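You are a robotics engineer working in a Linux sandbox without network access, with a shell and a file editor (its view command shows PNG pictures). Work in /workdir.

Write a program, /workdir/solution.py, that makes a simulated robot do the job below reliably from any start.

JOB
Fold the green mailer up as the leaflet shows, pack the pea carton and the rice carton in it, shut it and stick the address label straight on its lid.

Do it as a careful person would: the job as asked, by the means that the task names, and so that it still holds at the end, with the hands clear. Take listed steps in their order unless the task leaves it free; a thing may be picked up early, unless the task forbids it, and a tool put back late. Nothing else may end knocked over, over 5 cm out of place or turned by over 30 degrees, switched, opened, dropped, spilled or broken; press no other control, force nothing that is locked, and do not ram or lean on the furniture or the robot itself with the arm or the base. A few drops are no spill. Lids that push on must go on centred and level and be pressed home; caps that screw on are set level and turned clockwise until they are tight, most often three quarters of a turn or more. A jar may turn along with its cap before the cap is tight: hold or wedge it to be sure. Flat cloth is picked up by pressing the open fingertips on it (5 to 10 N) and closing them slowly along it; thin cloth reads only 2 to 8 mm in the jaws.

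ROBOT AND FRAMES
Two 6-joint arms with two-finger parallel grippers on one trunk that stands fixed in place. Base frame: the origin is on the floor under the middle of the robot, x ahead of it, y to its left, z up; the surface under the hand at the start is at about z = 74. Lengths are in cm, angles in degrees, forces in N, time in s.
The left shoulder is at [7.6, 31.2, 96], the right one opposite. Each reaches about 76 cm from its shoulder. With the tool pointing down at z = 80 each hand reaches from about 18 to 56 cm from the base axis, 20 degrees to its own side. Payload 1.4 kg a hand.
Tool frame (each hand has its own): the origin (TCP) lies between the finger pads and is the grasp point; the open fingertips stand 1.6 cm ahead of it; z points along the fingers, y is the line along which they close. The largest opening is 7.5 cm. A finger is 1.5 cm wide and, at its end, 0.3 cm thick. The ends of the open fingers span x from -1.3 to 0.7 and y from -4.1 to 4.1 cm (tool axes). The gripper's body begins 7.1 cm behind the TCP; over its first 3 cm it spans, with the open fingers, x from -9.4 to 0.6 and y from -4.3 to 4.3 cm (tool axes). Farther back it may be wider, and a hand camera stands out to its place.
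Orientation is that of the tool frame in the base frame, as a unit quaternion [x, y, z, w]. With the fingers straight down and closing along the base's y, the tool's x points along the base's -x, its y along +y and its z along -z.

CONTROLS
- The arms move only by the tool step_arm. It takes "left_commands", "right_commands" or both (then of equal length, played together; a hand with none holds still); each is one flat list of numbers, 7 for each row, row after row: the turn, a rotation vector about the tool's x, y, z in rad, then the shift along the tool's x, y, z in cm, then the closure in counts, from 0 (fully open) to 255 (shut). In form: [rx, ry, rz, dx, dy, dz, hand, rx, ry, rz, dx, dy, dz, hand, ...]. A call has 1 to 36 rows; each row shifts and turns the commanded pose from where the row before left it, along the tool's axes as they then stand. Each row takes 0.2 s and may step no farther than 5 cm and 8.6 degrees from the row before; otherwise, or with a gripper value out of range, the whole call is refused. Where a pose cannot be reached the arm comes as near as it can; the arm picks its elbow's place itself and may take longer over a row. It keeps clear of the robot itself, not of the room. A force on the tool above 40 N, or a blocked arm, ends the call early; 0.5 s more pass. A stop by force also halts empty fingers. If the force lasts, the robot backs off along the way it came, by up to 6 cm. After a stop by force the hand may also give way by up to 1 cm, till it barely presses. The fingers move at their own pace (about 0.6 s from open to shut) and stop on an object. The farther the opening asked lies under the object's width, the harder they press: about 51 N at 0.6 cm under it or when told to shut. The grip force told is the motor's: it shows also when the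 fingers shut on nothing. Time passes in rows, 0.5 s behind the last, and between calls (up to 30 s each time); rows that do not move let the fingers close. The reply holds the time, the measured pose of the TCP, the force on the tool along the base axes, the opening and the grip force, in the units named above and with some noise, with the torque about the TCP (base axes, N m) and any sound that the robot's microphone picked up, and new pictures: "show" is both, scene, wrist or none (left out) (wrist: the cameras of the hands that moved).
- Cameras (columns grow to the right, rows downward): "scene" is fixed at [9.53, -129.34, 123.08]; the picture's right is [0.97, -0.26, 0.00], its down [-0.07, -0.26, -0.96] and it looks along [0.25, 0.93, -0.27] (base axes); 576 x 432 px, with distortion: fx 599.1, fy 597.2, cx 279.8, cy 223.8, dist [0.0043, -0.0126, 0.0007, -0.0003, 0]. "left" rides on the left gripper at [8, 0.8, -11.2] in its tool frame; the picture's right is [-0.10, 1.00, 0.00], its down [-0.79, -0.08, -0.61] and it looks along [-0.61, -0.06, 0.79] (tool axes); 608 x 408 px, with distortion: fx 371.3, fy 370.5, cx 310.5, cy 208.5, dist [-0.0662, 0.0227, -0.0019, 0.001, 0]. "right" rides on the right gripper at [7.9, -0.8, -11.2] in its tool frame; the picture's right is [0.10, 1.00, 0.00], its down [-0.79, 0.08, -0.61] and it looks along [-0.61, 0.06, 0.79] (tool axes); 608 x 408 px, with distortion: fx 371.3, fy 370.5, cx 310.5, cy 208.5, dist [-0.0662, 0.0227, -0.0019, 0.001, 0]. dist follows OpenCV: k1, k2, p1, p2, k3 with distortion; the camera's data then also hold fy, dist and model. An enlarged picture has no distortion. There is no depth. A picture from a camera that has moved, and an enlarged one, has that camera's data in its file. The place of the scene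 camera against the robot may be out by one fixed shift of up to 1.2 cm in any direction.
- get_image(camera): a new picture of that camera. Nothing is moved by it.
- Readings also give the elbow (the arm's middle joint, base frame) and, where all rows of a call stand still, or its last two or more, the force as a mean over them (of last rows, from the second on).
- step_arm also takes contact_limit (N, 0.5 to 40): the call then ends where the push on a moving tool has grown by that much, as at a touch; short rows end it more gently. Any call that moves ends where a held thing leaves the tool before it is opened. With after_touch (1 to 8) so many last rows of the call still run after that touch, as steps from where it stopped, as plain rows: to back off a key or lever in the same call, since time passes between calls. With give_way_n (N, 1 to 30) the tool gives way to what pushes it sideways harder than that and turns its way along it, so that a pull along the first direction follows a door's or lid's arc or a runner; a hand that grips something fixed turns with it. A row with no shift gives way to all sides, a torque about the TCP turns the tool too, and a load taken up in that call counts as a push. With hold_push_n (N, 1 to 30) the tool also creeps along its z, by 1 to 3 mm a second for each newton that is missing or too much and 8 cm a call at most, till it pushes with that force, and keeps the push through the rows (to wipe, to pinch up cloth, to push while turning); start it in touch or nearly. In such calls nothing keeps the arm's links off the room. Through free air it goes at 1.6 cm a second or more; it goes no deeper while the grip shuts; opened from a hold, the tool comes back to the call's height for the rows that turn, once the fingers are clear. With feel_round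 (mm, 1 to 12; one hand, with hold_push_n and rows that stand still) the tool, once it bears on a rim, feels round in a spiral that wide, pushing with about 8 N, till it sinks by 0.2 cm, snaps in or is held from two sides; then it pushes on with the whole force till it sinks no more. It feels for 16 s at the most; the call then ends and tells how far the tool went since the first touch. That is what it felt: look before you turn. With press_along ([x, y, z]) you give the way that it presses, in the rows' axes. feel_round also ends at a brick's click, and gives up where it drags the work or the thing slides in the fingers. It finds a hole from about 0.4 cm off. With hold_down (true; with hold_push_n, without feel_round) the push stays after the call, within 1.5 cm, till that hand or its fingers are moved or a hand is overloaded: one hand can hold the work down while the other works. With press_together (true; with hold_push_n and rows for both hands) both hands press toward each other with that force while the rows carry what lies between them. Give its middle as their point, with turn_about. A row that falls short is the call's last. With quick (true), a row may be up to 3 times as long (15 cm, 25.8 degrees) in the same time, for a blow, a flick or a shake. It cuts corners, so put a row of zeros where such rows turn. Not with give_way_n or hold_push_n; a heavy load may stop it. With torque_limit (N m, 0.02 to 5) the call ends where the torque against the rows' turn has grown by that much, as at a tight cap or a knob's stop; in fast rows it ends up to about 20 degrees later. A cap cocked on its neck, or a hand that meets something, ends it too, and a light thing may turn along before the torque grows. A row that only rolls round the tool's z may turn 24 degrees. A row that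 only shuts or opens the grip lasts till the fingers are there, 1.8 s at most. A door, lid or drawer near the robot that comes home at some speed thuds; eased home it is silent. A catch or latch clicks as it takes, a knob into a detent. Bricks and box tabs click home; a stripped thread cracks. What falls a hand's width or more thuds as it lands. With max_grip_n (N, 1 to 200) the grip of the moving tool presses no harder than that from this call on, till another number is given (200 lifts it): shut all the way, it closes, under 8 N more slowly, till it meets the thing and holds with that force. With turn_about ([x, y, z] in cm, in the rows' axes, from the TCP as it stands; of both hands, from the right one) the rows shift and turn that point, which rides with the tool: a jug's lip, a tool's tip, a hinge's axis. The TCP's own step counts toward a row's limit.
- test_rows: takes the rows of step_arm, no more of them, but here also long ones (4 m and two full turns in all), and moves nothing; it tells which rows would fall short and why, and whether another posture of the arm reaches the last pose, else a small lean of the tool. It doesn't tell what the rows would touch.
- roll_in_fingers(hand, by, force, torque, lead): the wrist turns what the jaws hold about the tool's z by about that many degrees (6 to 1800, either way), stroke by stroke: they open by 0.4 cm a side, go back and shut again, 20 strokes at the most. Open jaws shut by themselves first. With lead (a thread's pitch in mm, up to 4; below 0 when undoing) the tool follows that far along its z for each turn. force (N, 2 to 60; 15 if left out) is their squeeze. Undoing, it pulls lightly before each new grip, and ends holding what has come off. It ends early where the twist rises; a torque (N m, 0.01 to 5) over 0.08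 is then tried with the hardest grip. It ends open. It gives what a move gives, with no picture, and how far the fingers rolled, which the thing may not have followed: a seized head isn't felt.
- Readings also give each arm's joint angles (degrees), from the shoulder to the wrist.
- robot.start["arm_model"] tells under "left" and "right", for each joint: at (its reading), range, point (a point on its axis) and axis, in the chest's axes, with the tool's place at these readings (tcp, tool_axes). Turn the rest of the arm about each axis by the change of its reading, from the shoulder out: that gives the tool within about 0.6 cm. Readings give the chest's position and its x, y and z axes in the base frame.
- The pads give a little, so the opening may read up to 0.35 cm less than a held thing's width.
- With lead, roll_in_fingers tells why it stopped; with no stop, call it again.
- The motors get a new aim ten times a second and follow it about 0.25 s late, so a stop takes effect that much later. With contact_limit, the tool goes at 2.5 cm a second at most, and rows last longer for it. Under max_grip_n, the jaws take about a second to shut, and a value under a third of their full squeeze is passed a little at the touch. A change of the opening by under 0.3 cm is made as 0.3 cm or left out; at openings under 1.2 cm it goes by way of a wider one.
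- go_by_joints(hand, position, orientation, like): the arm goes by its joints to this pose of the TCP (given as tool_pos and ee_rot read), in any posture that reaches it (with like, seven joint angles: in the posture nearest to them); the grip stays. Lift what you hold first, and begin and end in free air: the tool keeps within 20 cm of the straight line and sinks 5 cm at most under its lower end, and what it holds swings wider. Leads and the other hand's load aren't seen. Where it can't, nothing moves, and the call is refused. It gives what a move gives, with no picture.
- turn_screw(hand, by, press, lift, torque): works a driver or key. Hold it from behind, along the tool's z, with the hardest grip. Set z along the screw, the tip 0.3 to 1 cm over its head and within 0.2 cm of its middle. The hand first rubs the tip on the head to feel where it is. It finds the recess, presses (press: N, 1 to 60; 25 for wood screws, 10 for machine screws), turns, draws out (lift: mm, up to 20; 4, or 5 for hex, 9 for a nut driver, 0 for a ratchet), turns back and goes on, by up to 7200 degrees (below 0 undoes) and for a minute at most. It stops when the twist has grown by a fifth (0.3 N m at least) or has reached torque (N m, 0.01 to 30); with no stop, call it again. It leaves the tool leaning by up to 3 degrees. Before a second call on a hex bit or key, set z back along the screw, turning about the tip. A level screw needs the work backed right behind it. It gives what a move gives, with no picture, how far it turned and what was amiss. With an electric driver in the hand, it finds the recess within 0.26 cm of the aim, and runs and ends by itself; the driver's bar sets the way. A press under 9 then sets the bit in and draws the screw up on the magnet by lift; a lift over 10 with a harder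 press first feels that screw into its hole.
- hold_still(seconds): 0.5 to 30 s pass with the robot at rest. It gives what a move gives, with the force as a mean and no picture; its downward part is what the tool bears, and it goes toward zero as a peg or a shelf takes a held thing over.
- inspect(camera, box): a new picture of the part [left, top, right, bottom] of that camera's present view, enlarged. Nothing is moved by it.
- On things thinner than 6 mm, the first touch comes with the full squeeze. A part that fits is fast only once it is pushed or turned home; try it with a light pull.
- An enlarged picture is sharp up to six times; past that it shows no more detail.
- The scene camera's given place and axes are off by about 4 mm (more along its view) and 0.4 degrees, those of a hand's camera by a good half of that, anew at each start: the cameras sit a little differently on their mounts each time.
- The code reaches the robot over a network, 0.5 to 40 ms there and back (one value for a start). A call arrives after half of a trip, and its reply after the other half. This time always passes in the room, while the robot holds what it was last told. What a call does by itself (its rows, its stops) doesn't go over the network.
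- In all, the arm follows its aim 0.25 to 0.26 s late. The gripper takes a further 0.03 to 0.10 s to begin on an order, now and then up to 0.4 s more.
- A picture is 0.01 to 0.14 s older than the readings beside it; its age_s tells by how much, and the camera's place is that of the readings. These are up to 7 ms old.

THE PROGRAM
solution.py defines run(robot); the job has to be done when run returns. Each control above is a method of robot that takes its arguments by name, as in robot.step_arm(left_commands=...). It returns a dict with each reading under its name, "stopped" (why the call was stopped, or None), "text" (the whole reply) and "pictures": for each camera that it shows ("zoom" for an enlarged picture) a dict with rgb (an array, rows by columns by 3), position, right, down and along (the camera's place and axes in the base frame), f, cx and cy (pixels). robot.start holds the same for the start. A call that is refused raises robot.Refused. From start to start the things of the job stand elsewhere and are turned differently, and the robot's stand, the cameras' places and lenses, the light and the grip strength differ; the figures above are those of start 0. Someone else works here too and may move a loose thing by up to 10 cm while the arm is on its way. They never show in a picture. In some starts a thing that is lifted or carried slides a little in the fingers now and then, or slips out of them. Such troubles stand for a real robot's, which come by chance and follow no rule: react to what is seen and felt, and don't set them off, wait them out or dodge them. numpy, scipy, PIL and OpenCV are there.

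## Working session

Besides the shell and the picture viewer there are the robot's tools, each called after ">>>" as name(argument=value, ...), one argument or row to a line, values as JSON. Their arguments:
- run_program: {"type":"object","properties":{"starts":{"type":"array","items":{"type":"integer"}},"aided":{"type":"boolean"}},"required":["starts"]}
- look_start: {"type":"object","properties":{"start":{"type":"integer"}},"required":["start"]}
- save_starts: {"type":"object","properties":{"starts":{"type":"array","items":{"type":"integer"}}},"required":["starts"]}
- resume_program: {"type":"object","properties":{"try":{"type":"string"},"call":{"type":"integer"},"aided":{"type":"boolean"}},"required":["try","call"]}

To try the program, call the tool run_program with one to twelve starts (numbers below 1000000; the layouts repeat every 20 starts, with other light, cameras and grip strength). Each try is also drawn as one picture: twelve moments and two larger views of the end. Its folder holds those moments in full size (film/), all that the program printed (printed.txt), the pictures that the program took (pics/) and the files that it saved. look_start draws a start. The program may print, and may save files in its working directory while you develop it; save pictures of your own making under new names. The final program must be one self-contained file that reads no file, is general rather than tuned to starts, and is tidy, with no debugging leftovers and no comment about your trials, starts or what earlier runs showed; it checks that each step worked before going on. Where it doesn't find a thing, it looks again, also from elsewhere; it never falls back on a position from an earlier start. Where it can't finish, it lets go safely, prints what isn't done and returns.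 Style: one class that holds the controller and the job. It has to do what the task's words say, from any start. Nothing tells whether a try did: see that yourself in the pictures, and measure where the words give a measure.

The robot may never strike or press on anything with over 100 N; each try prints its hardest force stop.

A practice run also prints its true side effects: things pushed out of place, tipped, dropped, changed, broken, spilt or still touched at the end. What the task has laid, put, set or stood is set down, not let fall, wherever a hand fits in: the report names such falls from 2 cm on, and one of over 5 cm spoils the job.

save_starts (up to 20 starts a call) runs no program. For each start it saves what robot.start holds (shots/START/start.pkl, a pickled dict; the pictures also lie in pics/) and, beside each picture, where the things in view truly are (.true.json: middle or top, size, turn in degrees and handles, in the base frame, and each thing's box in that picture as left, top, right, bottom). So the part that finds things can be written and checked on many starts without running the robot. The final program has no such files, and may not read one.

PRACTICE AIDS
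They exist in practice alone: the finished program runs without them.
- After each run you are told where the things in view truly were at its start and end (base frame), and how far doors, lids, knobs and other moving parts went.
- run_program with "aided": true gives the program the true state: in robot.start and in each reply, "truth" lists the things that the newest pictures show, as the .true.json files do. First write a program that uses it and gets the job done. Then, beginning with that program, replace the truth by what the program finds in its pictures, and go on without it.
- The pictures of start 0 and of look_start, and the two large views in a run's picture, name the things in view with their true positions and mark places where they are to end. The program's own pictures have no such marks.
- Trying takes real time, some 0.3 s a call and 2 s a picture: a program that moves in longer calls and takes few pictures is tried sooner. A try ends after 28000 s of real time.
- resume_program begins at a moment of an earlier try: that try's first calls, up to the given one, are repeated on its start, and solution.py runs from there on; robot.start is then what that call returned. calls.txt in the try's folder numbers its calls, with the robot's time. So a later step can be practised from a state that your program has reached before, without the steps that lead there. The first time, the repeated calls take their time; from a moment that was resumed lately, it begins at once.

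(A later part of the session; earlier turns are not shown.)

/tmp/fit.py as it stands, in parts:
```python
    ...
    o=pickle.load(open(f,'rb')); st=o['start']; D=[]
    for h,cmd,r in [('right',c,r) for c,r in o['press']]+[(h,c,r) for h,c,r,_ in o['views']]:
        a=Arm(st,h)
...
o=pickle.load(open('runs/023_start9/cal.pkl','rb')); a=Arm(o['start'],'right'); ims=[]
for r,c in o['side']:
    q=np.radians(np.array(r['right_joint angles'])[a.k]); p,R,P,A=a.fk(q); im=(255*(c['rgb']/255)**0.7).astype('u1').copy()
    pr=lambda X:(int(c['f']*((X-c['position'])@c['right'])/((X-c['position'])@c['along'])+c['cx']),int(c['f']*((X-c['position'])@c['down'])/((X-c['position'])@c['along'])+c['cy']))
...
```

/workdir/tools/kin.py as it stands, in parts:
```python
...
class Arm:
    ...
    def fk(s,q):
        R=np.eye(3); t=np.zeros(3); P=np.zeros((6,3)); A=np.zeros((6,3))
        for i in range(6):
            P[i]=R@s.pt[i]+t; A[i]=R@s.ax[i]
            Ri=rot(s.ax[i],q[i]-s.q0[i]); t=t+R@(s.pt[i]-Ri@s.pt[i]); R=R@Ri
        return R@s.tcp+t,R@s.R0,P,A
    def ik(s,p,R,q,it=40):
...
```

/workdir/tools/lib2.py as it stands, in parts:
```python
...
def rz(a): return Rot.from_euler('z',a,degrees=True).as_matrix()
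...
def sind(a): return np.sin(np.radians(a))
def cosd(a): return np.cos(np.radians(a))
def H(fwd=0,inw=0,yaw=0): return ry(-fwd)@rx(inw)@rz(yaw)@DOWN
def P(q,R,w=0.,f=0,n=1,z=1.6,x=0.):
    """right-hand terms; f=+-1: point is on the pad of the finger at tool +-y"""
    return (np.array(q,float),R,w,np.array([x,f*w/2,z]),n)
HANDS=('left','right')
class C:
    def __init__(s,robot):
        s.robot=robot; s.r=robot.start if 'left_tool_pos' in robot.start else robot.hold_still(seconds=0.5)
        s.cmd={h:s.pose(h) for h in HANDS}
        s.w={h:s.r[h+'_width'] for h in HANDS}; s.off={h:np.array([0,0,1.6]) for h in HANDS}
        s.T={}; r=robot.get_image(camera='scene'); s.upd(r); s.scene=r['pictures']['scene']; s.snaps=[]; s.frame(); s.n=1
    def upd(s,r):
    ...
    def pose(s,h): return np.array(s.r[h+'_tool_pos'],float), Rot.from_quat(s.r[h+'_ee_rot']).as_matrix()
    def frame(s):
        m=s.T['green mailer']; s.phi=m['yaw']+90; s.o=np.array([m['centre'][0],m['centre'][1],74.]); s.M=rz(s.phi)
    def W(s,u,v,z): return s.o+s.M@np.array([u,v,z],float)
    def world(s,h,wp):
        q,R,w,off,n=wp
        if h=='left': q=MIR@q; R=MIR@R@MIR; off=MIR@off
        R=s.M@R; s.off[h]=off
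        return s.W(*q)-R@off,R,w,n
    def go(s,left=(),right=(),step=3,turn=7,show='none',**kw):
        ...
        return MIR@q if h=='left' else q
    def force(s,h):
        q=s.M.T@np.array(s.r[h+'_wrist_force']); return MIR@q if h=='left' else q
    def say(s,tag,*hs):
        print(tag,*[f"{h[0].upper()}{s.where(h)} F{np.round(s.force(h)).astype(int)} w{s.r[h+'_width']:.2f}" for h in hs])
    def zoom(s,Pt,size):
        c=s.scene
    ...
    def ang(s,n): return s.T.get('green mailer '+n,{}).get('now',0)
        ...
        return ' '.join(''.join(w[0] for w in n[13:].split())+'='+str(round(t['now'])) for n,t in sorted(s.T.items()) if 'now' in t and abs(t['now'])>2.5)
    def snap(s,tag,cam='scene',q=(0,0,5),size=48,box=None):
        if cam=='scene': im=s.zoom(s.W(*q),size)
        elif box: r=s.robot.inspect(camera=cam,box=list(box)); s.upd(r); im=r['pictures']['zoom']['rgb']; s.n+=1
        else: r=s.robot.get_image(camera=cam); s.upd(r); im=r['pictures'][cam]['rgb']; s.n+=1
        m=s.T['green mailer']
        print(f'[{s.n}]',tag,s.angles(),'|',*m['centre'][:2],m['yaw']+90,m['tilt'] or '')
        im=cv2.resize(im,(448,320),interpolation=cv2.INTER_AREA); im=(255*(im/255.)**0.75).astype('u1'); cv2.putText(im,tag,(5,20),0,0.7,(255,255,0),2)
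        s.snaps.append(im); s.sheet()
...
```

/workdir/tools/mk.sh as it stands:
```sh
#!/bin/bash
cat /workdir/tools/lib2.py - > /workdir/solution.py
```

View /tmp/a.png

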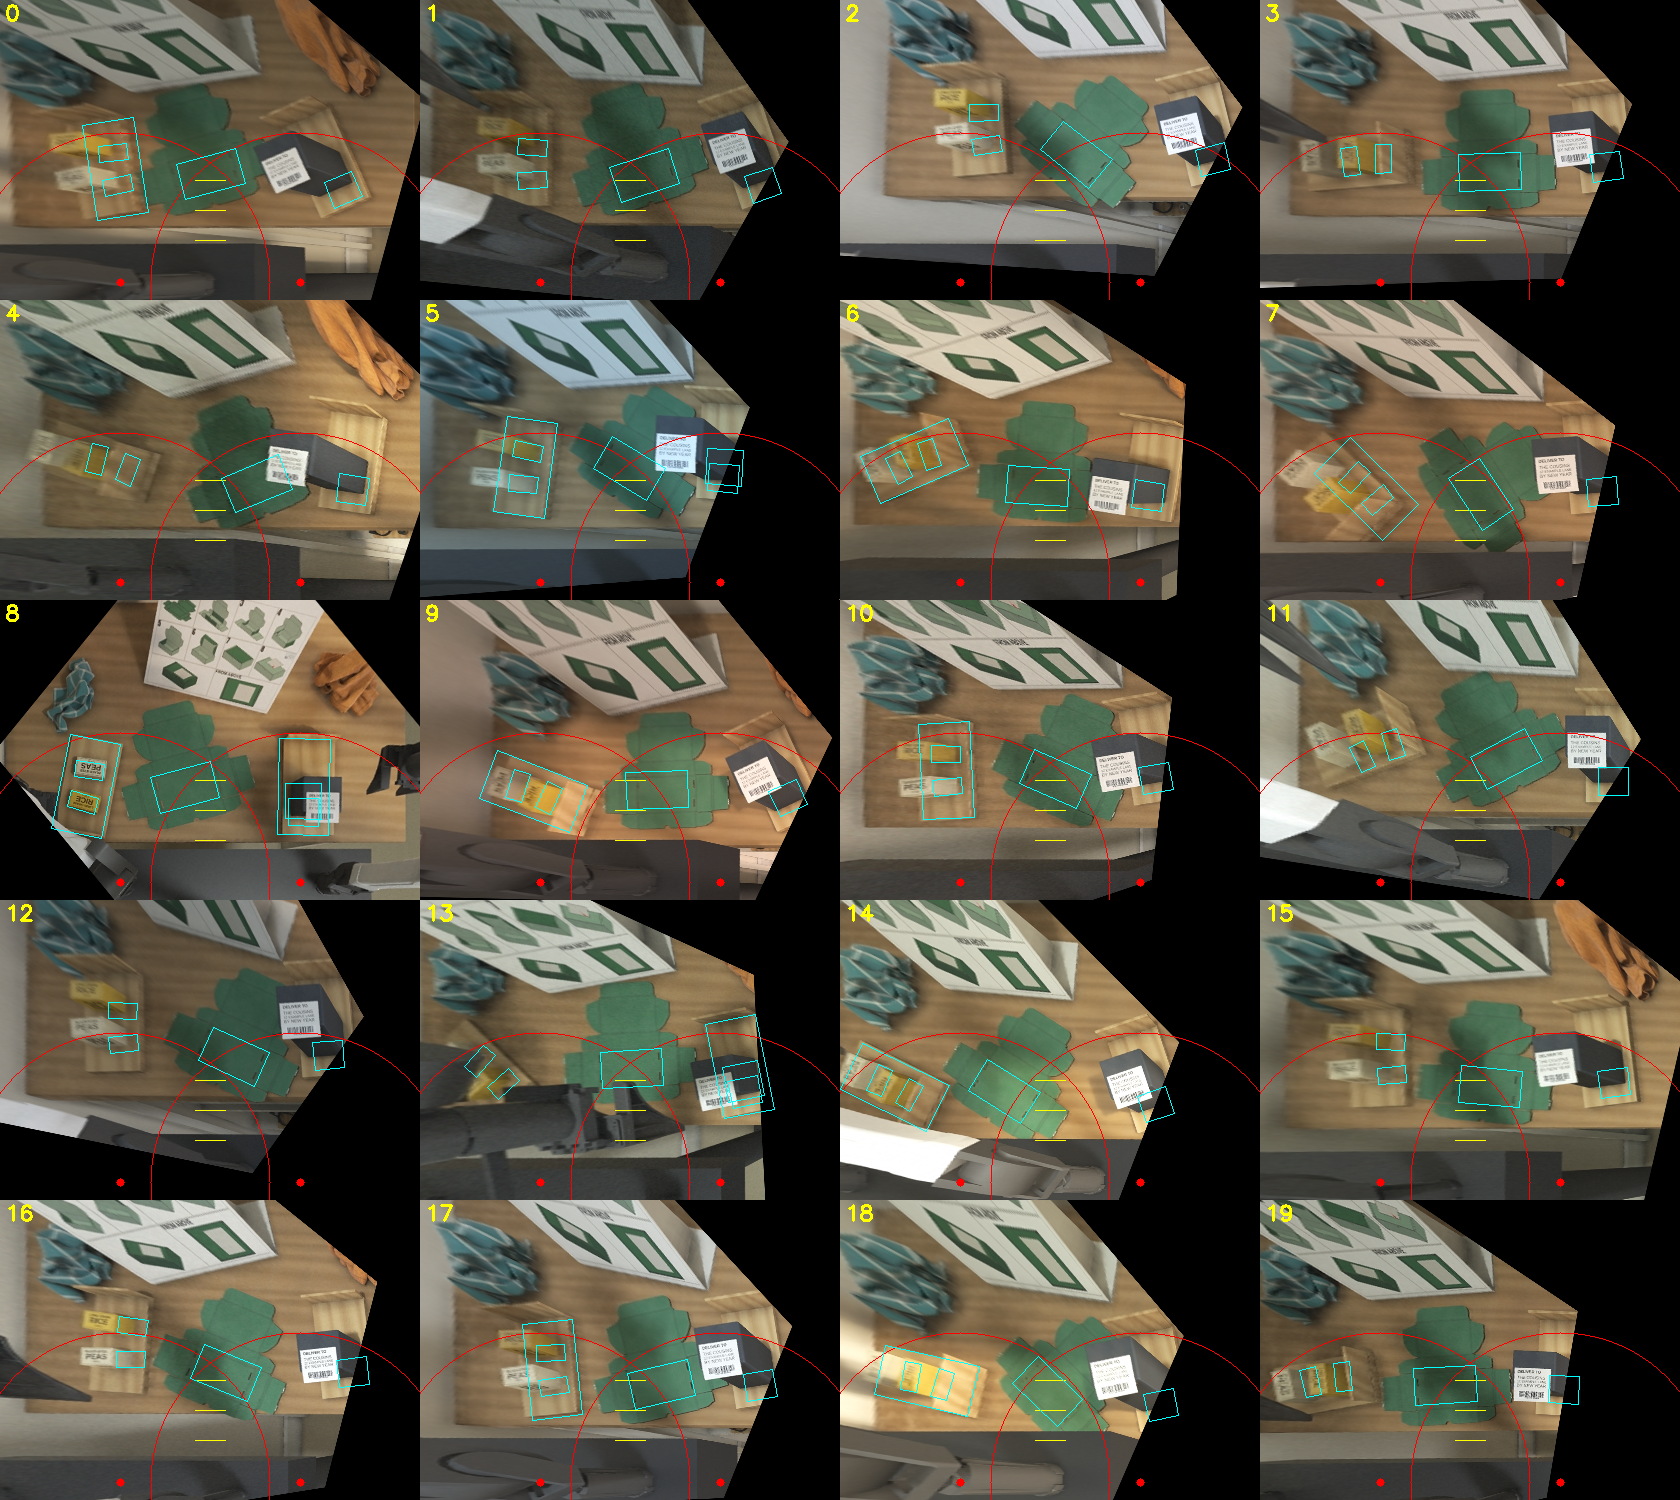

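```bash
cd /workdir; python3 - <<'EOF'
s=open('/tmp/fit.py').read()
s=s.replace("+[(h,c,r) for h,c,r,_ in o['views']]","")
s=s.replace("for r,c in o['side']:\n    q=np.radians(np.array(r['right_joint angles'])[a.k]);","from lib2 import H,rz\nfor k,(r,c) in enumerate(o['side']):\n    Rr=rz(2)@H(0,0,90*(k//2)); q=a.ik(np.array([36.7,-9.1,74])+rz(2)@[0,-16,17.6],Rr,a.q0,200)[0];")
open('/tmp/fit.py','w').write(s)
EOF
python3 /tmp/fit.py
```

```text
0 k 63.5 b -0.43 res 0.257 range deg -1.4 3.0
1 k 73.0 b 1.05 res 0.572 range deg -6.0 0.1
2 k 79.2 b -0.46 res 0.443 range deg -1.8 0.9
3 k 12.0 b 0.07 res 0.362 range deg -3.5 8.7
4 k 12.1 b 0.11 res 0.233 range deg -5.3 5.3
5 k 9.4 b -0.02 res 0.074 range deg -1.8 2.3
[[  0.1  -1.   -0.1   1.   -0.3  -0.4  -0.1   0.1   0.5  -0.5  -0.3   0.9]
 [  0.1  -2.1  -0.1   2.3  -0.4  -0.4  -0.1   0.1   1.2  -1.7  -2.    6.9]
 [ -0.   -3.8  -0.4   4.3  -0.7  -0.3  -0.1   0.1   2.1  -4.6  -3.1  15.7]
 [ -0.3  -5.4  -0.6   6.2  -1.2  -0.3  -0.1   0.1   3.1  -7.6  -5.1  23.9]
 [ -0.   -4.5   0.1   8.2  -1.9   0.3  -1.9  -0.    2.6  -6.4  -2.6  19.7]
 [ -1.1  -5.   -1.8   3.9  -1.   -0.7   1.7   0.2   3.1  -0.4  -5.8  22.4]
 [ -1.4  -5.   -0.6   7.    2.   -1.8  -0.1  -1.6   2.7  -5.   -8.6  20.9]
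 [  0.5  -4.6  -1.    5.1  -4.7   1.7  -0.1   1.7   3.   -3.3  -1.4  19.8]
 [ -0.3  -2.   -0.    2.   -1.3  -0.4  -0.1   0.1   1.2  -1.3  -3.3   7.9]
 [  0.2   0.    0.7   0.3  -0.7  -0.2  -0.7   0.   -0.2   0.1  -0.6  -1.7]
 [  0.3  -1.4   0.1   0.9  -0.6   0.7  -0.3   0.2   0.6   0.3  -1.2   1.1]
 [  0.5  -2.7   0.1   2.4   0.    0.7  -0.2   0.2   1.3  -1.4  -0.6   9.3]
 [  1.   -4.4  -0.1   4.4   0.8   0.7  -0.2   0.2   2.3  -6.5  -1.6  17.2]
 [  1.5  -6.   -0.3   6.4   1.9   0.9  -0.2   0.2   3.2 -10.3  -1.8  27.1]
 [  2.4  -5.4  -0.1   8.7   0.1   2.   -2.    0.1   2.7 -12.1   1.6  25.1]
 [  1.   -4.8  -1.3   3.6   5.2  -0.5   1.7   0.3   3.1  -3.2  -0.5  23.9]
 [  0.9  -4.4   0.3   6.6   5.3  -0.2  -0.1  -1.5   2.8  -5.5  -4.6  20.3]
 [  3.   -6.   -1.5   5.7   0.2   2.3  -0.2   2.    3.2 -10.4   5.8  29.7]
 [  0.5  -2.8   0.5   1.7   0.2  -0.   -0.1   0.2   1.3  -3.9  -3.5   9.1]
 [  0.5  -0.2   0.9   0.1   0.2   0.1  -0.6  -0.2  -0.2  -0.7  -0.5  -2.6]
 [  0.5  -1.3   0.5   0.5   0.4  -0.2  -0.2   0.1   0.5  -0.9   0.3   1.6]
 [  0.5  -2.7   0.5   1.4   0.    0.   -0.2   0.2   1.3  -3.1  -2.1   7.8]
 [ -0.1  -4.1   0.4   3.   -1.5   0.2  -0.2   0.3   2.3  -6.3  -4.9  14.7]
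 [ -0.6  -5.4   0.2   4.2  -2.7   0.6  -0.    0.4   3.2  -6.4  -8.4  21.1]
 [  0.   -4.4   0.8   3.9  -4.    1.6  -1.1   0.9   2.7  -7.5  -5.3  15.8]
 [ -1.   -4.   -1.   -1.   -2.   -0.1   2.5   1.1   3.1  -1.2  -6.2  13.6]
 [ -0.9  -4.2   0.3   0.3  -1.1  -0.1   1.4   0.3   2.7  -5.3  -7.3  12.9]
 [  1.5  -3.1  -0.7  -3.4  -5.3   1.5   1.5   3.3   3.1  -0.5   3.6   8.3]
 [  0.4  -1.2  -0.1  -3.5  -2.1  -0.2   1.3   1.5   1.3   2.9   0.8  -1.5]
 [  0.3   0.1   0.8  -0.3  -0.6  -0.2  -0.6   0.1  -0.3   1.8  -0.7  -2. ]]
0 k 65.9 b -0.61 res 0.287 range deg -0.9 2.4
1 k 67.3 b 1.33 res 0.734 range deg -5.1 -0.3
2 k 84.1 b -1.13 res 0.521 range deg -1.0 1.5
3 k 15.4 b 0.04 res 0.409 range deg -3.7 6.5
4 k 11.3 b 0.06 res 0.174 range deg -4.8 4.4
5 k 10.5 b -0.01 res 0.073 range deg -1.3 1.8
36
```

View /tmp/a.png

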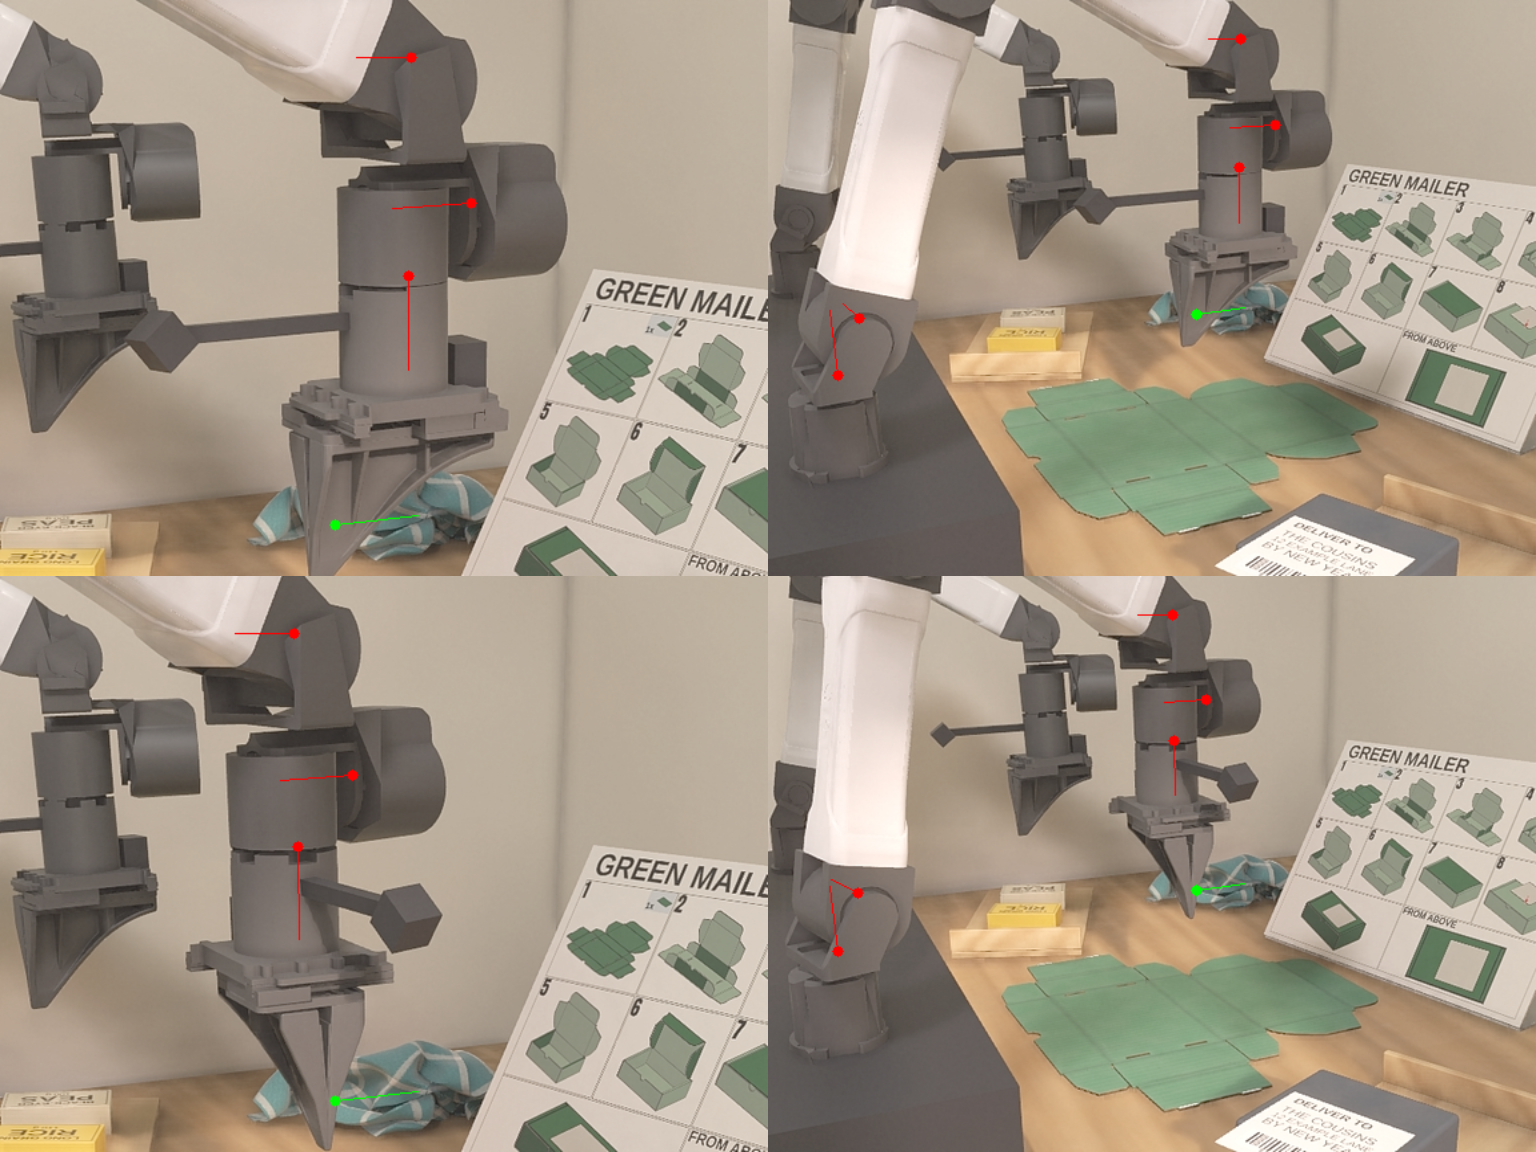

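```bash
cd /workdir; cat > tools/body.py <<'EOF'
import numpy as np
from kin import *
def line(a,b,r,n): return [(*(np.array(a)+(np.array(b)-np.array(a))*t),r) for t in np.linspace(0,1,n)]
def spheres(a,q,w,h):
    """name -> (n,4) spheres in base frame"""
    p,R,P,A=a.fk(q); o={}
    def tool(n,L): L=np.array(L,float); o[n]=np.c_[L[:,:3]@R.T+p,L[:,3]]
    f=[]
    for s in (1,-1):
        y=lambda t:s*(w/2+t)
        f+=line((0.3,y(.15),1.3),(-0.4,y(1),-5.5),0,6)+line((-0.4,y(.15),1.3),(-8.4,y(1),-5.5),0,8)+line((0,y(.15),1.3),(-4.4,y(1),-5.5),0,6)
    f=np.array(f); f[:,3]=0.3+(1.3-f[:,2])/6.8*0.7; tool('finger',f)
    tool('body',[(x,y,-7.5,1.5) for x in np.linspace(-8.2,-0.6,5) for y in np.linspace(-3.2,3.2,4)]+[(-8,0,-10,1.4)])
    tool('wrist',line((-4.4,0,-10),(-4.4,0,-17),2.9,5))
    cy=0.8 if h=='left' else -0.8
    tool('cam',[(8,cy,-11.2,1.7)]+line((-1,0,-11.5),(7,cy,-11.3),0.6,6))
    c=P[4]+A[4]*3.95; up=(P[3]-c); up-=A[3]*(up@A[3]); up/=np.linalg.norm(up)
    o['m5']=np.array(line(c-A[4]*4,c-A[4]*6.3,3.2,3)+line(c-A[4]*4+up*2,c-A[4]*6+up*2,2.4,2)+line(c+up*3.5,c+up*3.5+A[4]*2,2.2,2))
    o['m4']=np.array(line(P[3]-A[3]*1.2,P[3]+A[3]*1.2,3.5,3))
    d=P[3]-P[2]; d/=np.linalg.norm(d); n=np.cross(A[3],d); n*=np.sign(n[2])
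    o['fore']=np.array(line(P[3]-d*4,P[2]+n*4,3.5,9)); o['upper']=np.array(line(P[1],P[2],3.7,8))
    return o
def gap(o1,o2):
    best=(99,'')
    for n,a in o1.items():
        for m,b in o2.items():
            d=(np.linalg.norm(a[:,None,:3]-b[None,:,:3],axis=-1)-a[:,None,3]-b[None,:,3]).min()
            if d<best[0]: best=(d,n+'-'+m)
    return best
def boxgap(o,c,R,half,skip=()):
    best=(99,'')
    for n,a in o.items():
        if n in skip: continue
        d=np.abs((a[:,:3]-c)@R)-half; d=(np.linalg.norm(np.maximum(d,0),axis=1)+np.minimum(d.max(1),0)-a[:,3]).min()
        if d<best[0]: best=(d,n)
    return best
EOF
cat > /tmp/t.py <<'EOF'
import sys,pickle,re; sys.path.insert(0,'tools'); from body import *
for f in ('runs/023_start9/cal.pkl',):
    o=pickle.load(open(f,'rb')); A={h:Arm(o['start'],h) for h in ('left','right')}; free=[]
    for ps,t in o['rows']:
        m=re.search(r'row (\d+): the arm would meet the other arm; short by ([\d.]+)',t)
        if not m and 'fall short' in t: continue
        k=int(m.group(1))-1 if m else 32
        S={h:spheres(A[h],A[h].ik(*ps[h][k],A[h].q0,200)[0],0,h) for h in A}
        g=gap(S['left'],S['right'])
        if m: print(k,m.group(2),round(g[0],1),g[1],end=' | ')
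        else: free.append(round(g[0],1))
    print(sorted(free))
print([t[:150] for _,t in o['rows'] if 'other arm' not in t][:6])
EOF
python3 /tmp/t.py
```

```text
17 0.5 2.3 m5-body | 19 0.5 -2.6 body-body | 22 0.4 -2.3 body-body | 20 0.6 -0.7 finger-body | 9 0.5 0.6 body-m5 | 20 0.6 -2.0 finger-body | 13 0.6 0.1 body-body | 13 0.4 0.6 body-body | 19 0.4 -1.2 body-finger | 16 0.3 -0.9 body-body | 16 0.4 -0.3 finger-body | 11 0.4 2.6 m5-cam | 15 0.3 0.6 m5-m5 | 15 0.6 -0.8 body-finger | 14 0.4 0.1 body-finger | 24 0.6 -2.3 body-body | 18 0.5 -1.3 body-finger | 19 0.6 -1.6 wrist-finger | 17 0.5 -0.9 body-m5 | 11 0.5 0.8 body-finger | 21 0.5 -1.6 finger-body | 20 0.6 -0.9 body-cam | 19 0.3 0.1 finger-body | 18 0.4 0.7 body-body | 18 0.3 -0.6 body-body | 11 0.4 -1.3 body-body | 23 0.4 -1.8 body-wrist | 16 0.5 -1.1 body-finger | 29 0.5 -2.7 body-body | 16 0.4 -1.3 finger-body | 17 0.4 0.6 body-finger | 24 0.4 -3.3 finger-wrist | 6 0.3 2.4 body-body | 6 0.3 1.5 m5-m5 | 15 0.6 -1.6 finger-body | 19 0.5 -1.9 finger-body | [np.float64(-6.5), np.float64(-6.5), np.float64(-6.2), np.float64(-5.9), np.float64(-5.6), np.float64(-5.5), np.float64(-5.1), np.float64(-5.0), np.float64(-4.9), np.float64(-4.8), np.float64(-4.7), np.float64(-4.6), np.float64(-4.6), np.float64(-4.5), np.float64(-4.0), np.float64(-4.0), np.float64(-4.0), np.float64(-3.9), np.float64(-3.9), np.float64(-3.9), np.float64(-3.8), np.float64(-3.7), np.float64(-3.6), np.float64(-3.6), np.float64(-3.5), np.float64(-3.5), np.float64(-3.5), np.float64(-3.4), np.float64(-3.3), np.float64(-3.2), np.float64(-3.2), np.float64(-2.7), np.float64(-2.7), np.float64(-2.7), np.float64(-2.5), np.float64(-2.4), np.float64(-2.4), np.float64(-2.4), np.float64(-2.3), np.float64(-1.9), np.float64(-1.8), np.float64(-1.7), np.float64(-1.7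), np.float64(-1.5), np.float64(-1.5), np.float64(-0.8), np.float64(-0.8), np.float64(-0.3), np.float64(0.1), np.float64(0.5), np.float64(0.9), np.float64(1.1)]
["left hand would fall short: row 32, 33 (row 32: the arm can't take that pose from this posture; short by 0.7 cm and 0.0 degrees; no clear posture reac", 'every row is in reach', 'every row is in reach', "left hand would fall short: row 32, 33 (row 32: the arm can't take that pose from this posture; short by 0.4 cm and 0.0 degrees; no clear posture reac", 'every row is in reach', 'left hand would fall short: row 20, 21, 22, 23, 24, 25, 26, 27, 28, 29, 30, 31, 32, 33 (row 20: joint 4 at its end (1 is at the shoulder); short by 0.']
```

```bash
cd /workdir; cat > /tmp/t.py <<'EOF'
import sys,pickle,re; sys.path.insert(0,'tools'); from body import *
for keep in (('wrist','m5','m4','fore'),('m5','m4','fore')):
  for f in ('runs/023_start9/cal.pkl',):
    o=pickle.load(open(f,'rb')); A={h:Arm(o['start'],h) for h in ('left','right')}; free=[]
    def G(ps,k):
        S={h:{n:v for n,v in spheres(A[h],A[h].ik(*ps[h][k],A[h].q0,200)[0],0,h).items() if n in keep} for h in A}
        return gap(S['left'],S['right'])
    for ps,t in o['rows']:
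        m=re.search(r'row (\d+): the arm would meet the other arm; short by ([\d.]+)',t)
        if not m and 'fall short' in t: continue
        if m: g=G(ps,int(m.group(1))-1); print(t[0],round(g[0],1),g[1],end=' | ')
        else: free.append(float(round(min(G(ps,k)[0] for k in range(8,33,4)),1)))
    print(); print(sorted(free))
print([t[:250] for _,t in o['rows'] if 'other arm' in t][:8])
EOF
python3 /tmp/t.py
```

```text
r 3.8 m5-wrist | l 2.2 m5-m4 | l 1.5 wrist-wrist | l 2.3 m5-m5 | r 2.6 wrist-m5 | l -1.9 wrist-m5 | l 1.0 m5-m4 | l 1.2 m5-m4 | l 1.2 m5-m5 | l 1.8 m5-m5 | l 1.0 m5-m4 | l 3.1 m5-m5 | l 0.6 m5-m5 | r 2.8 m5-m5 | l 3.4 m5-wrist | l 1.8 wrist-wrist | l 1.6 m5-m5 | l 1.1 m5-m5 | l 2.1 wrist-m5 | l 0.9 m4-m5 | l 0.7 wrist-m5 | l 0.5 m5-fore | l 2.9 wrist-m5 | r 1.6 m5-m5 | l 1.2 m5-m5 | l 1.4 m5-m5 | l 2.2 wrist-wrist | l 1.2 m5-m5 | l 1.9 wrist-m5 | l 2.5 m5-m4 | l 2.1 m5-m5 | l -0.2 wrist-wrist | l 2.8 m5-m5 | l 1.5 m5-m5 | l 1.4 m5-m4 | l 1.3 m5-m5 | 
[-6.5, -6.5, -6.2, -6.1, -6.0, -6.0, -5.9, -5.5, -5.5, -5.5, -5.3, -5.2, -5.1, -5.0, -4.9, -4.9, -4.7, -4.7, -4.6, -4.5, -4.5, -4.5, -4.3, -4.3, -4.1, -4.1, -4.1, -4.0, -4.0, -3.9, -3.9, -3.9, -3.8, -3.6, -3.6, -3.5, -3.2, -2.6, -2.4, -2.3, -2.0, -1.5, -1.4, -0.4, -0.3, 0.6, 0.6, 0.8, 3.4, 3.4, 5.0, 5.8]
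r 5.7 m5-m5 | l 2.2 m5-m4 | l 2.1 m5-m4 | l 2.3 m5-m5 | r 3.9 m5-m5 | l -0.6 m5-m5 | l 1.0 m5-m4 | l 1.2 m5-m4 | l 1.2 m5-m5 | l 1.8 m5-m5 | l 1.0 m5-m4 | l 3.1 m5-m5 | l 0.6 m5-m5 | r 2.8 m5-m5 | l 4.9 m5-m5 | l 2.5 m5-m5 | l 1.6 m5-m5 | l 1.1 m5-m5 | l 2.7 m5-m5 | l 0.9 m4-m5 | l 1.2 m5-m5 | l 0.5 m5-fore | l 4.4 m5-m5 | r 1.6 m5-m5 | l 1.2 m5-m5 | l 1.4 m5-m5 | l 3.4 m5-m5 | l 1.2 m5-m5 | l 2.2 m4-m5 | l 2.5 m5-m4 | l 2.1 m5-m5 | l 3.5 m5-m4 | l 2.8 m5-m5 | l 1.5 m5-m5 | l 1.4 m5-m4 | l 1.3 m5-m5 | 
[-6.5, -6.5, -6.2, -6.1, -6.0, -6.0, -5.9, -5.5, -5.5, -5.5, -5.2, -5.1, -4.9, -4.9, -4.8, -4.7, -4.6, -4.5, -4.5, -4.5, -4.3, -4.3, -4.1, -4.1, -4.0, -3.9, -3.7, -3.7, -3.5, -3.3, -3.1, -2.7, -2.7, -2.6, -2.4, -2.3, -2.3, -2.1, -1.8, -1.4, -1.0, -0.8, -0.5, -0.4, -0.3, 0.6, 0.6, 0.8, 3.4, 3.4, 5.0, 5.8]
['right hand would fall short: row 18 (row 18: the arm would meet the other arm; short by 0.5 cm and 0.0 degrees; another posture of the arm reaches the last pose)', 'left hand would fall short: row 20 (row 20: the arm would meet the other arm; short by 0.5 cm and 0.0 degrees; another posture of the arm reaches the last pose)', 'left hand would fall short: row 23 (row 23: the arm would meet the other arm; short by 0.4 cm and 0.0 degrees; another posture of the arm reaches the last pose)', 'left hand would fall short: row 21 (row 21: the arm would meet the other arm; short by 0.6 cm and 0.0 degrees; another posture of the arm reaches the last pose)', 'right hand would fall short: row 10 (row 10: the arm would meet the other arm; short by 0.5 cm and 0.0 degrees; another posture of the arm reaches the last pose)', 'left hand would fall short: row 14, 15, 16, 17, 18, 19, 20, 21, 22, 23, 24, 25, 26, 27, 28, 29, 30, 31, 32, 33 (row 14: joint 4 at its end (1 is at the shoulder);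 short by 0.7 cm and 0.0 degrees; no clear posture reaches the last pose from here; it d', 'left hand would fall short: row 14, 27, 28, 29, 30, 31, 32, 33 (row 14: the arm would meet the other arm; short by 0.6 cm and 0.0 degrees; no clear posture reaches the last pose from here; it does with the tool turned by [-8.0, -12.0, -3.0] degrees a', 'left hand would fall short: row 14 (row 14: the arm would meet the other arm; short by 0.4 cm and 0.0 degrees; another posture of the arm reaches the last pose)']
```

```bash
cd /workdir; python3 - <<'EOF'
s=open('tools/lib2.py').read()
kin=open('tools/kin.py').read().split('\n',2)[2]
s=s.replace("def H(fwd",kin+"KQ=np.array([70,75,80,11,11,10.])\ndef H(fwd")
s=s.replace('''def P(q,R,w=0.,f=0,n=1,z=1.6,x=0.):''','''def P(q,R,w=0.,f=0,n=1,z=1.6,x=0.,F=(0,0,0)):''')
s=s.replace("np.array([x,f*w/2,z]),n)","np.array([x,f*w/2,z]),n,np.array(F,float))")
s=s.replace("s.T={}; r=","s.arm={h:Arm(robot.start,h) for h in HANDS}; s.q={h:np.radians(np.array(s.r[h+'_joint angles'])[s.arm[h].k]) for h in HANDS}\n        s.T={}; r=")
s=s.replace('''        q,R,w,off,n=wp
        if h=='left': q=MIR@q; R=MIR@R@MIR; off=MIR@off
        R=s.M@R; s.off[h]=off
        return s.W(*q)-R@off,R,w,n''','''        q,R,w,off,n,F=wp
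        if h=='left': q=MIR@q; R=MIR@R@MIR; off=MIR@off; F=MIR@F
        R=s.M@R; s.off[h]=off; tip=s.W(*q); p=tip-R@off; a=s.arm[h]
        j=s.q[h]=a.ik(p,R,s.q[h],100)[0]; p0,R0,Pj,Aj=a.fk(j)
        if hasattr(s.robot,'want'): s.robot.want[h]=j
        dq=np.cross(Aj,tip-Pj)@(s.M@F)/100/KQ; dq[1]+=0.008
        p1,R1,_,_=a.fk(j+dq)
        return p+p1-p0,R1@R0.T@R,w,n''')
s=s.replace("    def snap(s,tag,cam='scene',q=(0,0,5),size=48,box=None):\n","    def snap(s,tag,cam='scene',q=(0,0,5),size=48,box=None):\n        if hasattr(s.robot,'want'): return print('--',tag)\n")
s=s.replace("    def say(s,tag,*hs):\n","    def say(s,tag,*hs):\n        if hasattr(s.robot,'want'): return\n")
s=s.replace("w{s.r[h+'_width']:.2f}\"","w{s.r[h+'_width']:.2f} t{s.tilt(h)}\"")
s=s.replace("    def force(s,h):","    def tilt(s,h):\n        z=s.M.T@s.pose(h)[1][:,2]; z=MIR@z if h=='left' else z\n        return np.round(np.degrees([np.arctan2(z[0],-z[2]),np.arcsin(z[1])])).astype(int)\n    def force(s,h):")
s=s.replace("    def frame(s):","    def shape(s,**a):\n        if hasattr(s.robot,'want'): s.robot.ang.update(a)\n    def frame(s):")
open('tools/lib2.py','w').write(s)
EOF
cat > tools/dry.py <<'EOF'
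"""dry.py x y [phi] [file] : kinematic dry run of solution.py"""
import sys,pickle,importlib.util; sys.path.insert(0,'/workdir/tools')
from body import *
def ry_(a): return Rot.from_euler('y',a,degrees=True).as_matrix()
def rx_(a): return Rot.from_euler('x',a,degrees=True).as_matrix()
class Dry:
    class Refused(Exception): pass
    def __init__(s,x,y,phi=0):
        s.start=pickle.load(open('/workdir/shots/9/start.pkl','rb')); s.want={}; s.ang={}; s.o=np.array([x,y,74.]); s.M=Rot.from_euler('z',phi,degrees=True).as_matrix()
        s.truth=[dict(name='green mailer',centre=[x,y,74.1],yaw=phi-90,tilt=0)]
        s.A={h:Arm(s.start,h) for h in ('left','right')}; s.q={h:a.q0 for h,a in s.A.items()}; s.w={h:7.5 for h in s.A}; s.t=0; s.n=0
        s.c={h:(np.array(s.start[h+'_tool_pos']),Rot.from_quat(s.start[h+'_ee_rot']).as_matrix()) for h in s.A}
    def reply(s):
        r=dict(s.start,truth=s.truth,text='',stopped=None,clock=s.t)
        for h in s.A: r[h+'_tool_pos']=s.c[h][0]; r[h+'_ee_rot']=Rot.from_matrix(s.c[h][1]).as_quat(); r[h+'_width']=s.w[h]; r[h+'_grasp_force']=0
        return r
    def get_image(s,**k): return s.reply()
    def hold_still(s,seconds): s.t+=seconds; return s.reply()
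    def panels(s):
        if 'back' not in s.ang: return {}
        R=ry_(-s.ang['back']); o=np.array([6.15,0,.15])+R@[5.35,0,0]; R=R@ry_(-s.ang.get('lid',0)); f=o+R@[12,0,0]; Rf=R@ry_(-s.ang.get('flap',0))
        B={'lid':(o+R@[6,0,0],R,(6,9.3,.15)),'flap':(f+Rf@[2.35,0,0],Rf,(2.35,8.8,.15))}
        for g in (1,-1):
            Rw=R@rx_(g*s.ang.get('wing',0)); B['wing%d'%g]=(o+R@[6.5,9.3*g,0]+Rw@[0,2.17*g,0],Rw,(4,2.17,.15))
        return {n:(s.o+s.M@c,s.M@R,np.array(hf)) for n,(c,R,hf) in B.items()}
    def step_arm(s,left_commands=None,right_commands=None,**k):
        rows={h:np.reshape(v,(-1,7)) for h,v in (('left',left_commands),('right',right_commands)) if v}; worst={}; s.n+=1
        def note(key,v,lim,txt):
            if v<lim and v<worst.get(key,(1e9,))[0]: worst[key]=(v,txt)
        n=len(next(iter(rows.values()))); s.t+=0.2*n+0.5
        for i in range(n):
            for h,v in rows.items():
                p,R=s.c[h]; s.c[h]=(p+R@v[i,3:6],R@Rot.from_rotvec(v[i,:3]).as_matrix()); s.w[h]=7.5*(1-v[i,6]/255)
                s.q[h],e,m=s.A[h].ik(*s.c[h],s.q[h]); note(h+' ik',-e,-0.1,f'r{i}'); note(h+' joint',m.min(),2,f'j{m.argmin()+1} r{i}')
            if i%2 and i<n-1: continue
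            S={h:spheres(s.A[h],s.q[h],s.w[h],h) for h in s.A}
            g=gap(*[{k:v for k,v in S[h].items() if k in('wrist','m5','m4','fore')} for h in S]); note('arms',g[0],3,g[1]+f' r{i}')
            g=gap(*S.values()); note('touch',g[0],1,g[1]+f' r{i}')
            for h in rows:
                g=boxgap(S[h],np.array([5,0,82.5]),np.eye(3),np.array([12,45,2.5]),('upper','fore')); note(h+' platform',g[0],1.2,g[1]+f' r{i}')
                g=boxgap(S[h],np.array([50,0,69]),np.eye(3),np.array([32,90,5]),('finger',)); note(h+' table',g[0],0.3,g[1]+f' r{i}')
            for h in S:
                for nm,b in s.panels().items():
                    g=boxgap(S[h],*b,('finger',) if s.ang.get('touch') else ()); note(h+' '+nm,g[0],0.5,g[1]+f' r{i}')
        if worst: print(f'  call {s.n}:','; '.join(f'{k} {v:.1f} {t}' for k,(v,t) in worst.items()))
        return s.reply()
if __name__=='__main__':
    sp=importlib.util.spec_from_file_location('sol','/workdir/solution.py'); m=importlib.util.module_from_spec(sp); sp.loader.exec_module(m)
    for a in sys.argv[1:]:
        print('==',a); d=Dry(*map(float,a.split(','))); m.run(d); print('t',round(d.t))
EOF
tools/mk.sh <<'EOF'
def run(robot):
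    c=C(robot)
    t0=10; RL=H(5,35,50); v=-7; hq=np.array((0,-1,0.3)); RR=lambda t:H(t,0,90)
    c.go(left=[P(hq+(0,-5,12),RL),P(hq+(0,0,2),RL)],right=[P((-13,v-6,14),RR(0),3,1),P((-13,v,3),RR(t0),3,1)])
    c.go(left=[P(hq,RL,n=4),P(hq,RL,F=(0,0,-20),n=8)],right=[P((-13,v,0),RR(t0),3,1,n=4,F=(0,0,-2))]); c.say('land',*HANDS)
    c.go(left=[P(hq,RL,F=(0,0,-20)),P(hq,RL,F=(-7,0,-20))],right=[P((-11.45,v,0),RR(t0),3,1,n=4,F=(2,0,-2)),P((-11.45,v,0),RR(t0),3,1,n=5,F=(15,0,-1))]); c.say('push',*HANDS); c.snap('push','right',box=(160,40,480,280))
    for th,t,F in ((10,10,(15,0,7)),(30,5,(11,0,7)),(60,0,(6,0,4))):
        c.go(right=[P((-6.15-5.3*cosd(th),v,5.3*sind(th)),RR(t),3,1,n=4,F=F)]); c.say('',*HANDS); c.snap('lift','right',box=(160,40,480,280))
    c.snap('side')
EOF
python3 tools/dry.py 37,-9 42,-9 37,2 42,2
```

```text
== 37,-9
  call 2: left table -1.4 body r11
  call 3: left table -2.0 body r8
-- push
-- lift
-- lift
-- lift
-- side
t 13
== 42,-9
  call 2: left table -2.4 body r11
  call 3: left table -3.1 body r8
-- push
-- lift
-- lift
-- lift
-- side
t 13
== 37,2
  call 3: arms 0.7 m4-m5 r8; left table 0.0 body r8; touch 0.7 m4-m5 r8
-- push
  call 4: arms 0.9 m4-m5 r0; touch 0.9 m4-m5 r0
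-- lift
  call 5: arms 1.8 fore-m5 r0
-- lift
  call 6: arms 2.3 m4-m5 r0
-- lift
-- side
t 13
== 42,2
  call 2: left table -0.4 body r11
  call 3: left table -1.1 body r8; arms 1.5 m4-m5 r6
-- push
  call 4: arms 1.9 m4-m5 r0
-- lift
  call 5: arms 2.6 fore-m5 r0
-- lift
-- lift
-- side
t 13
```

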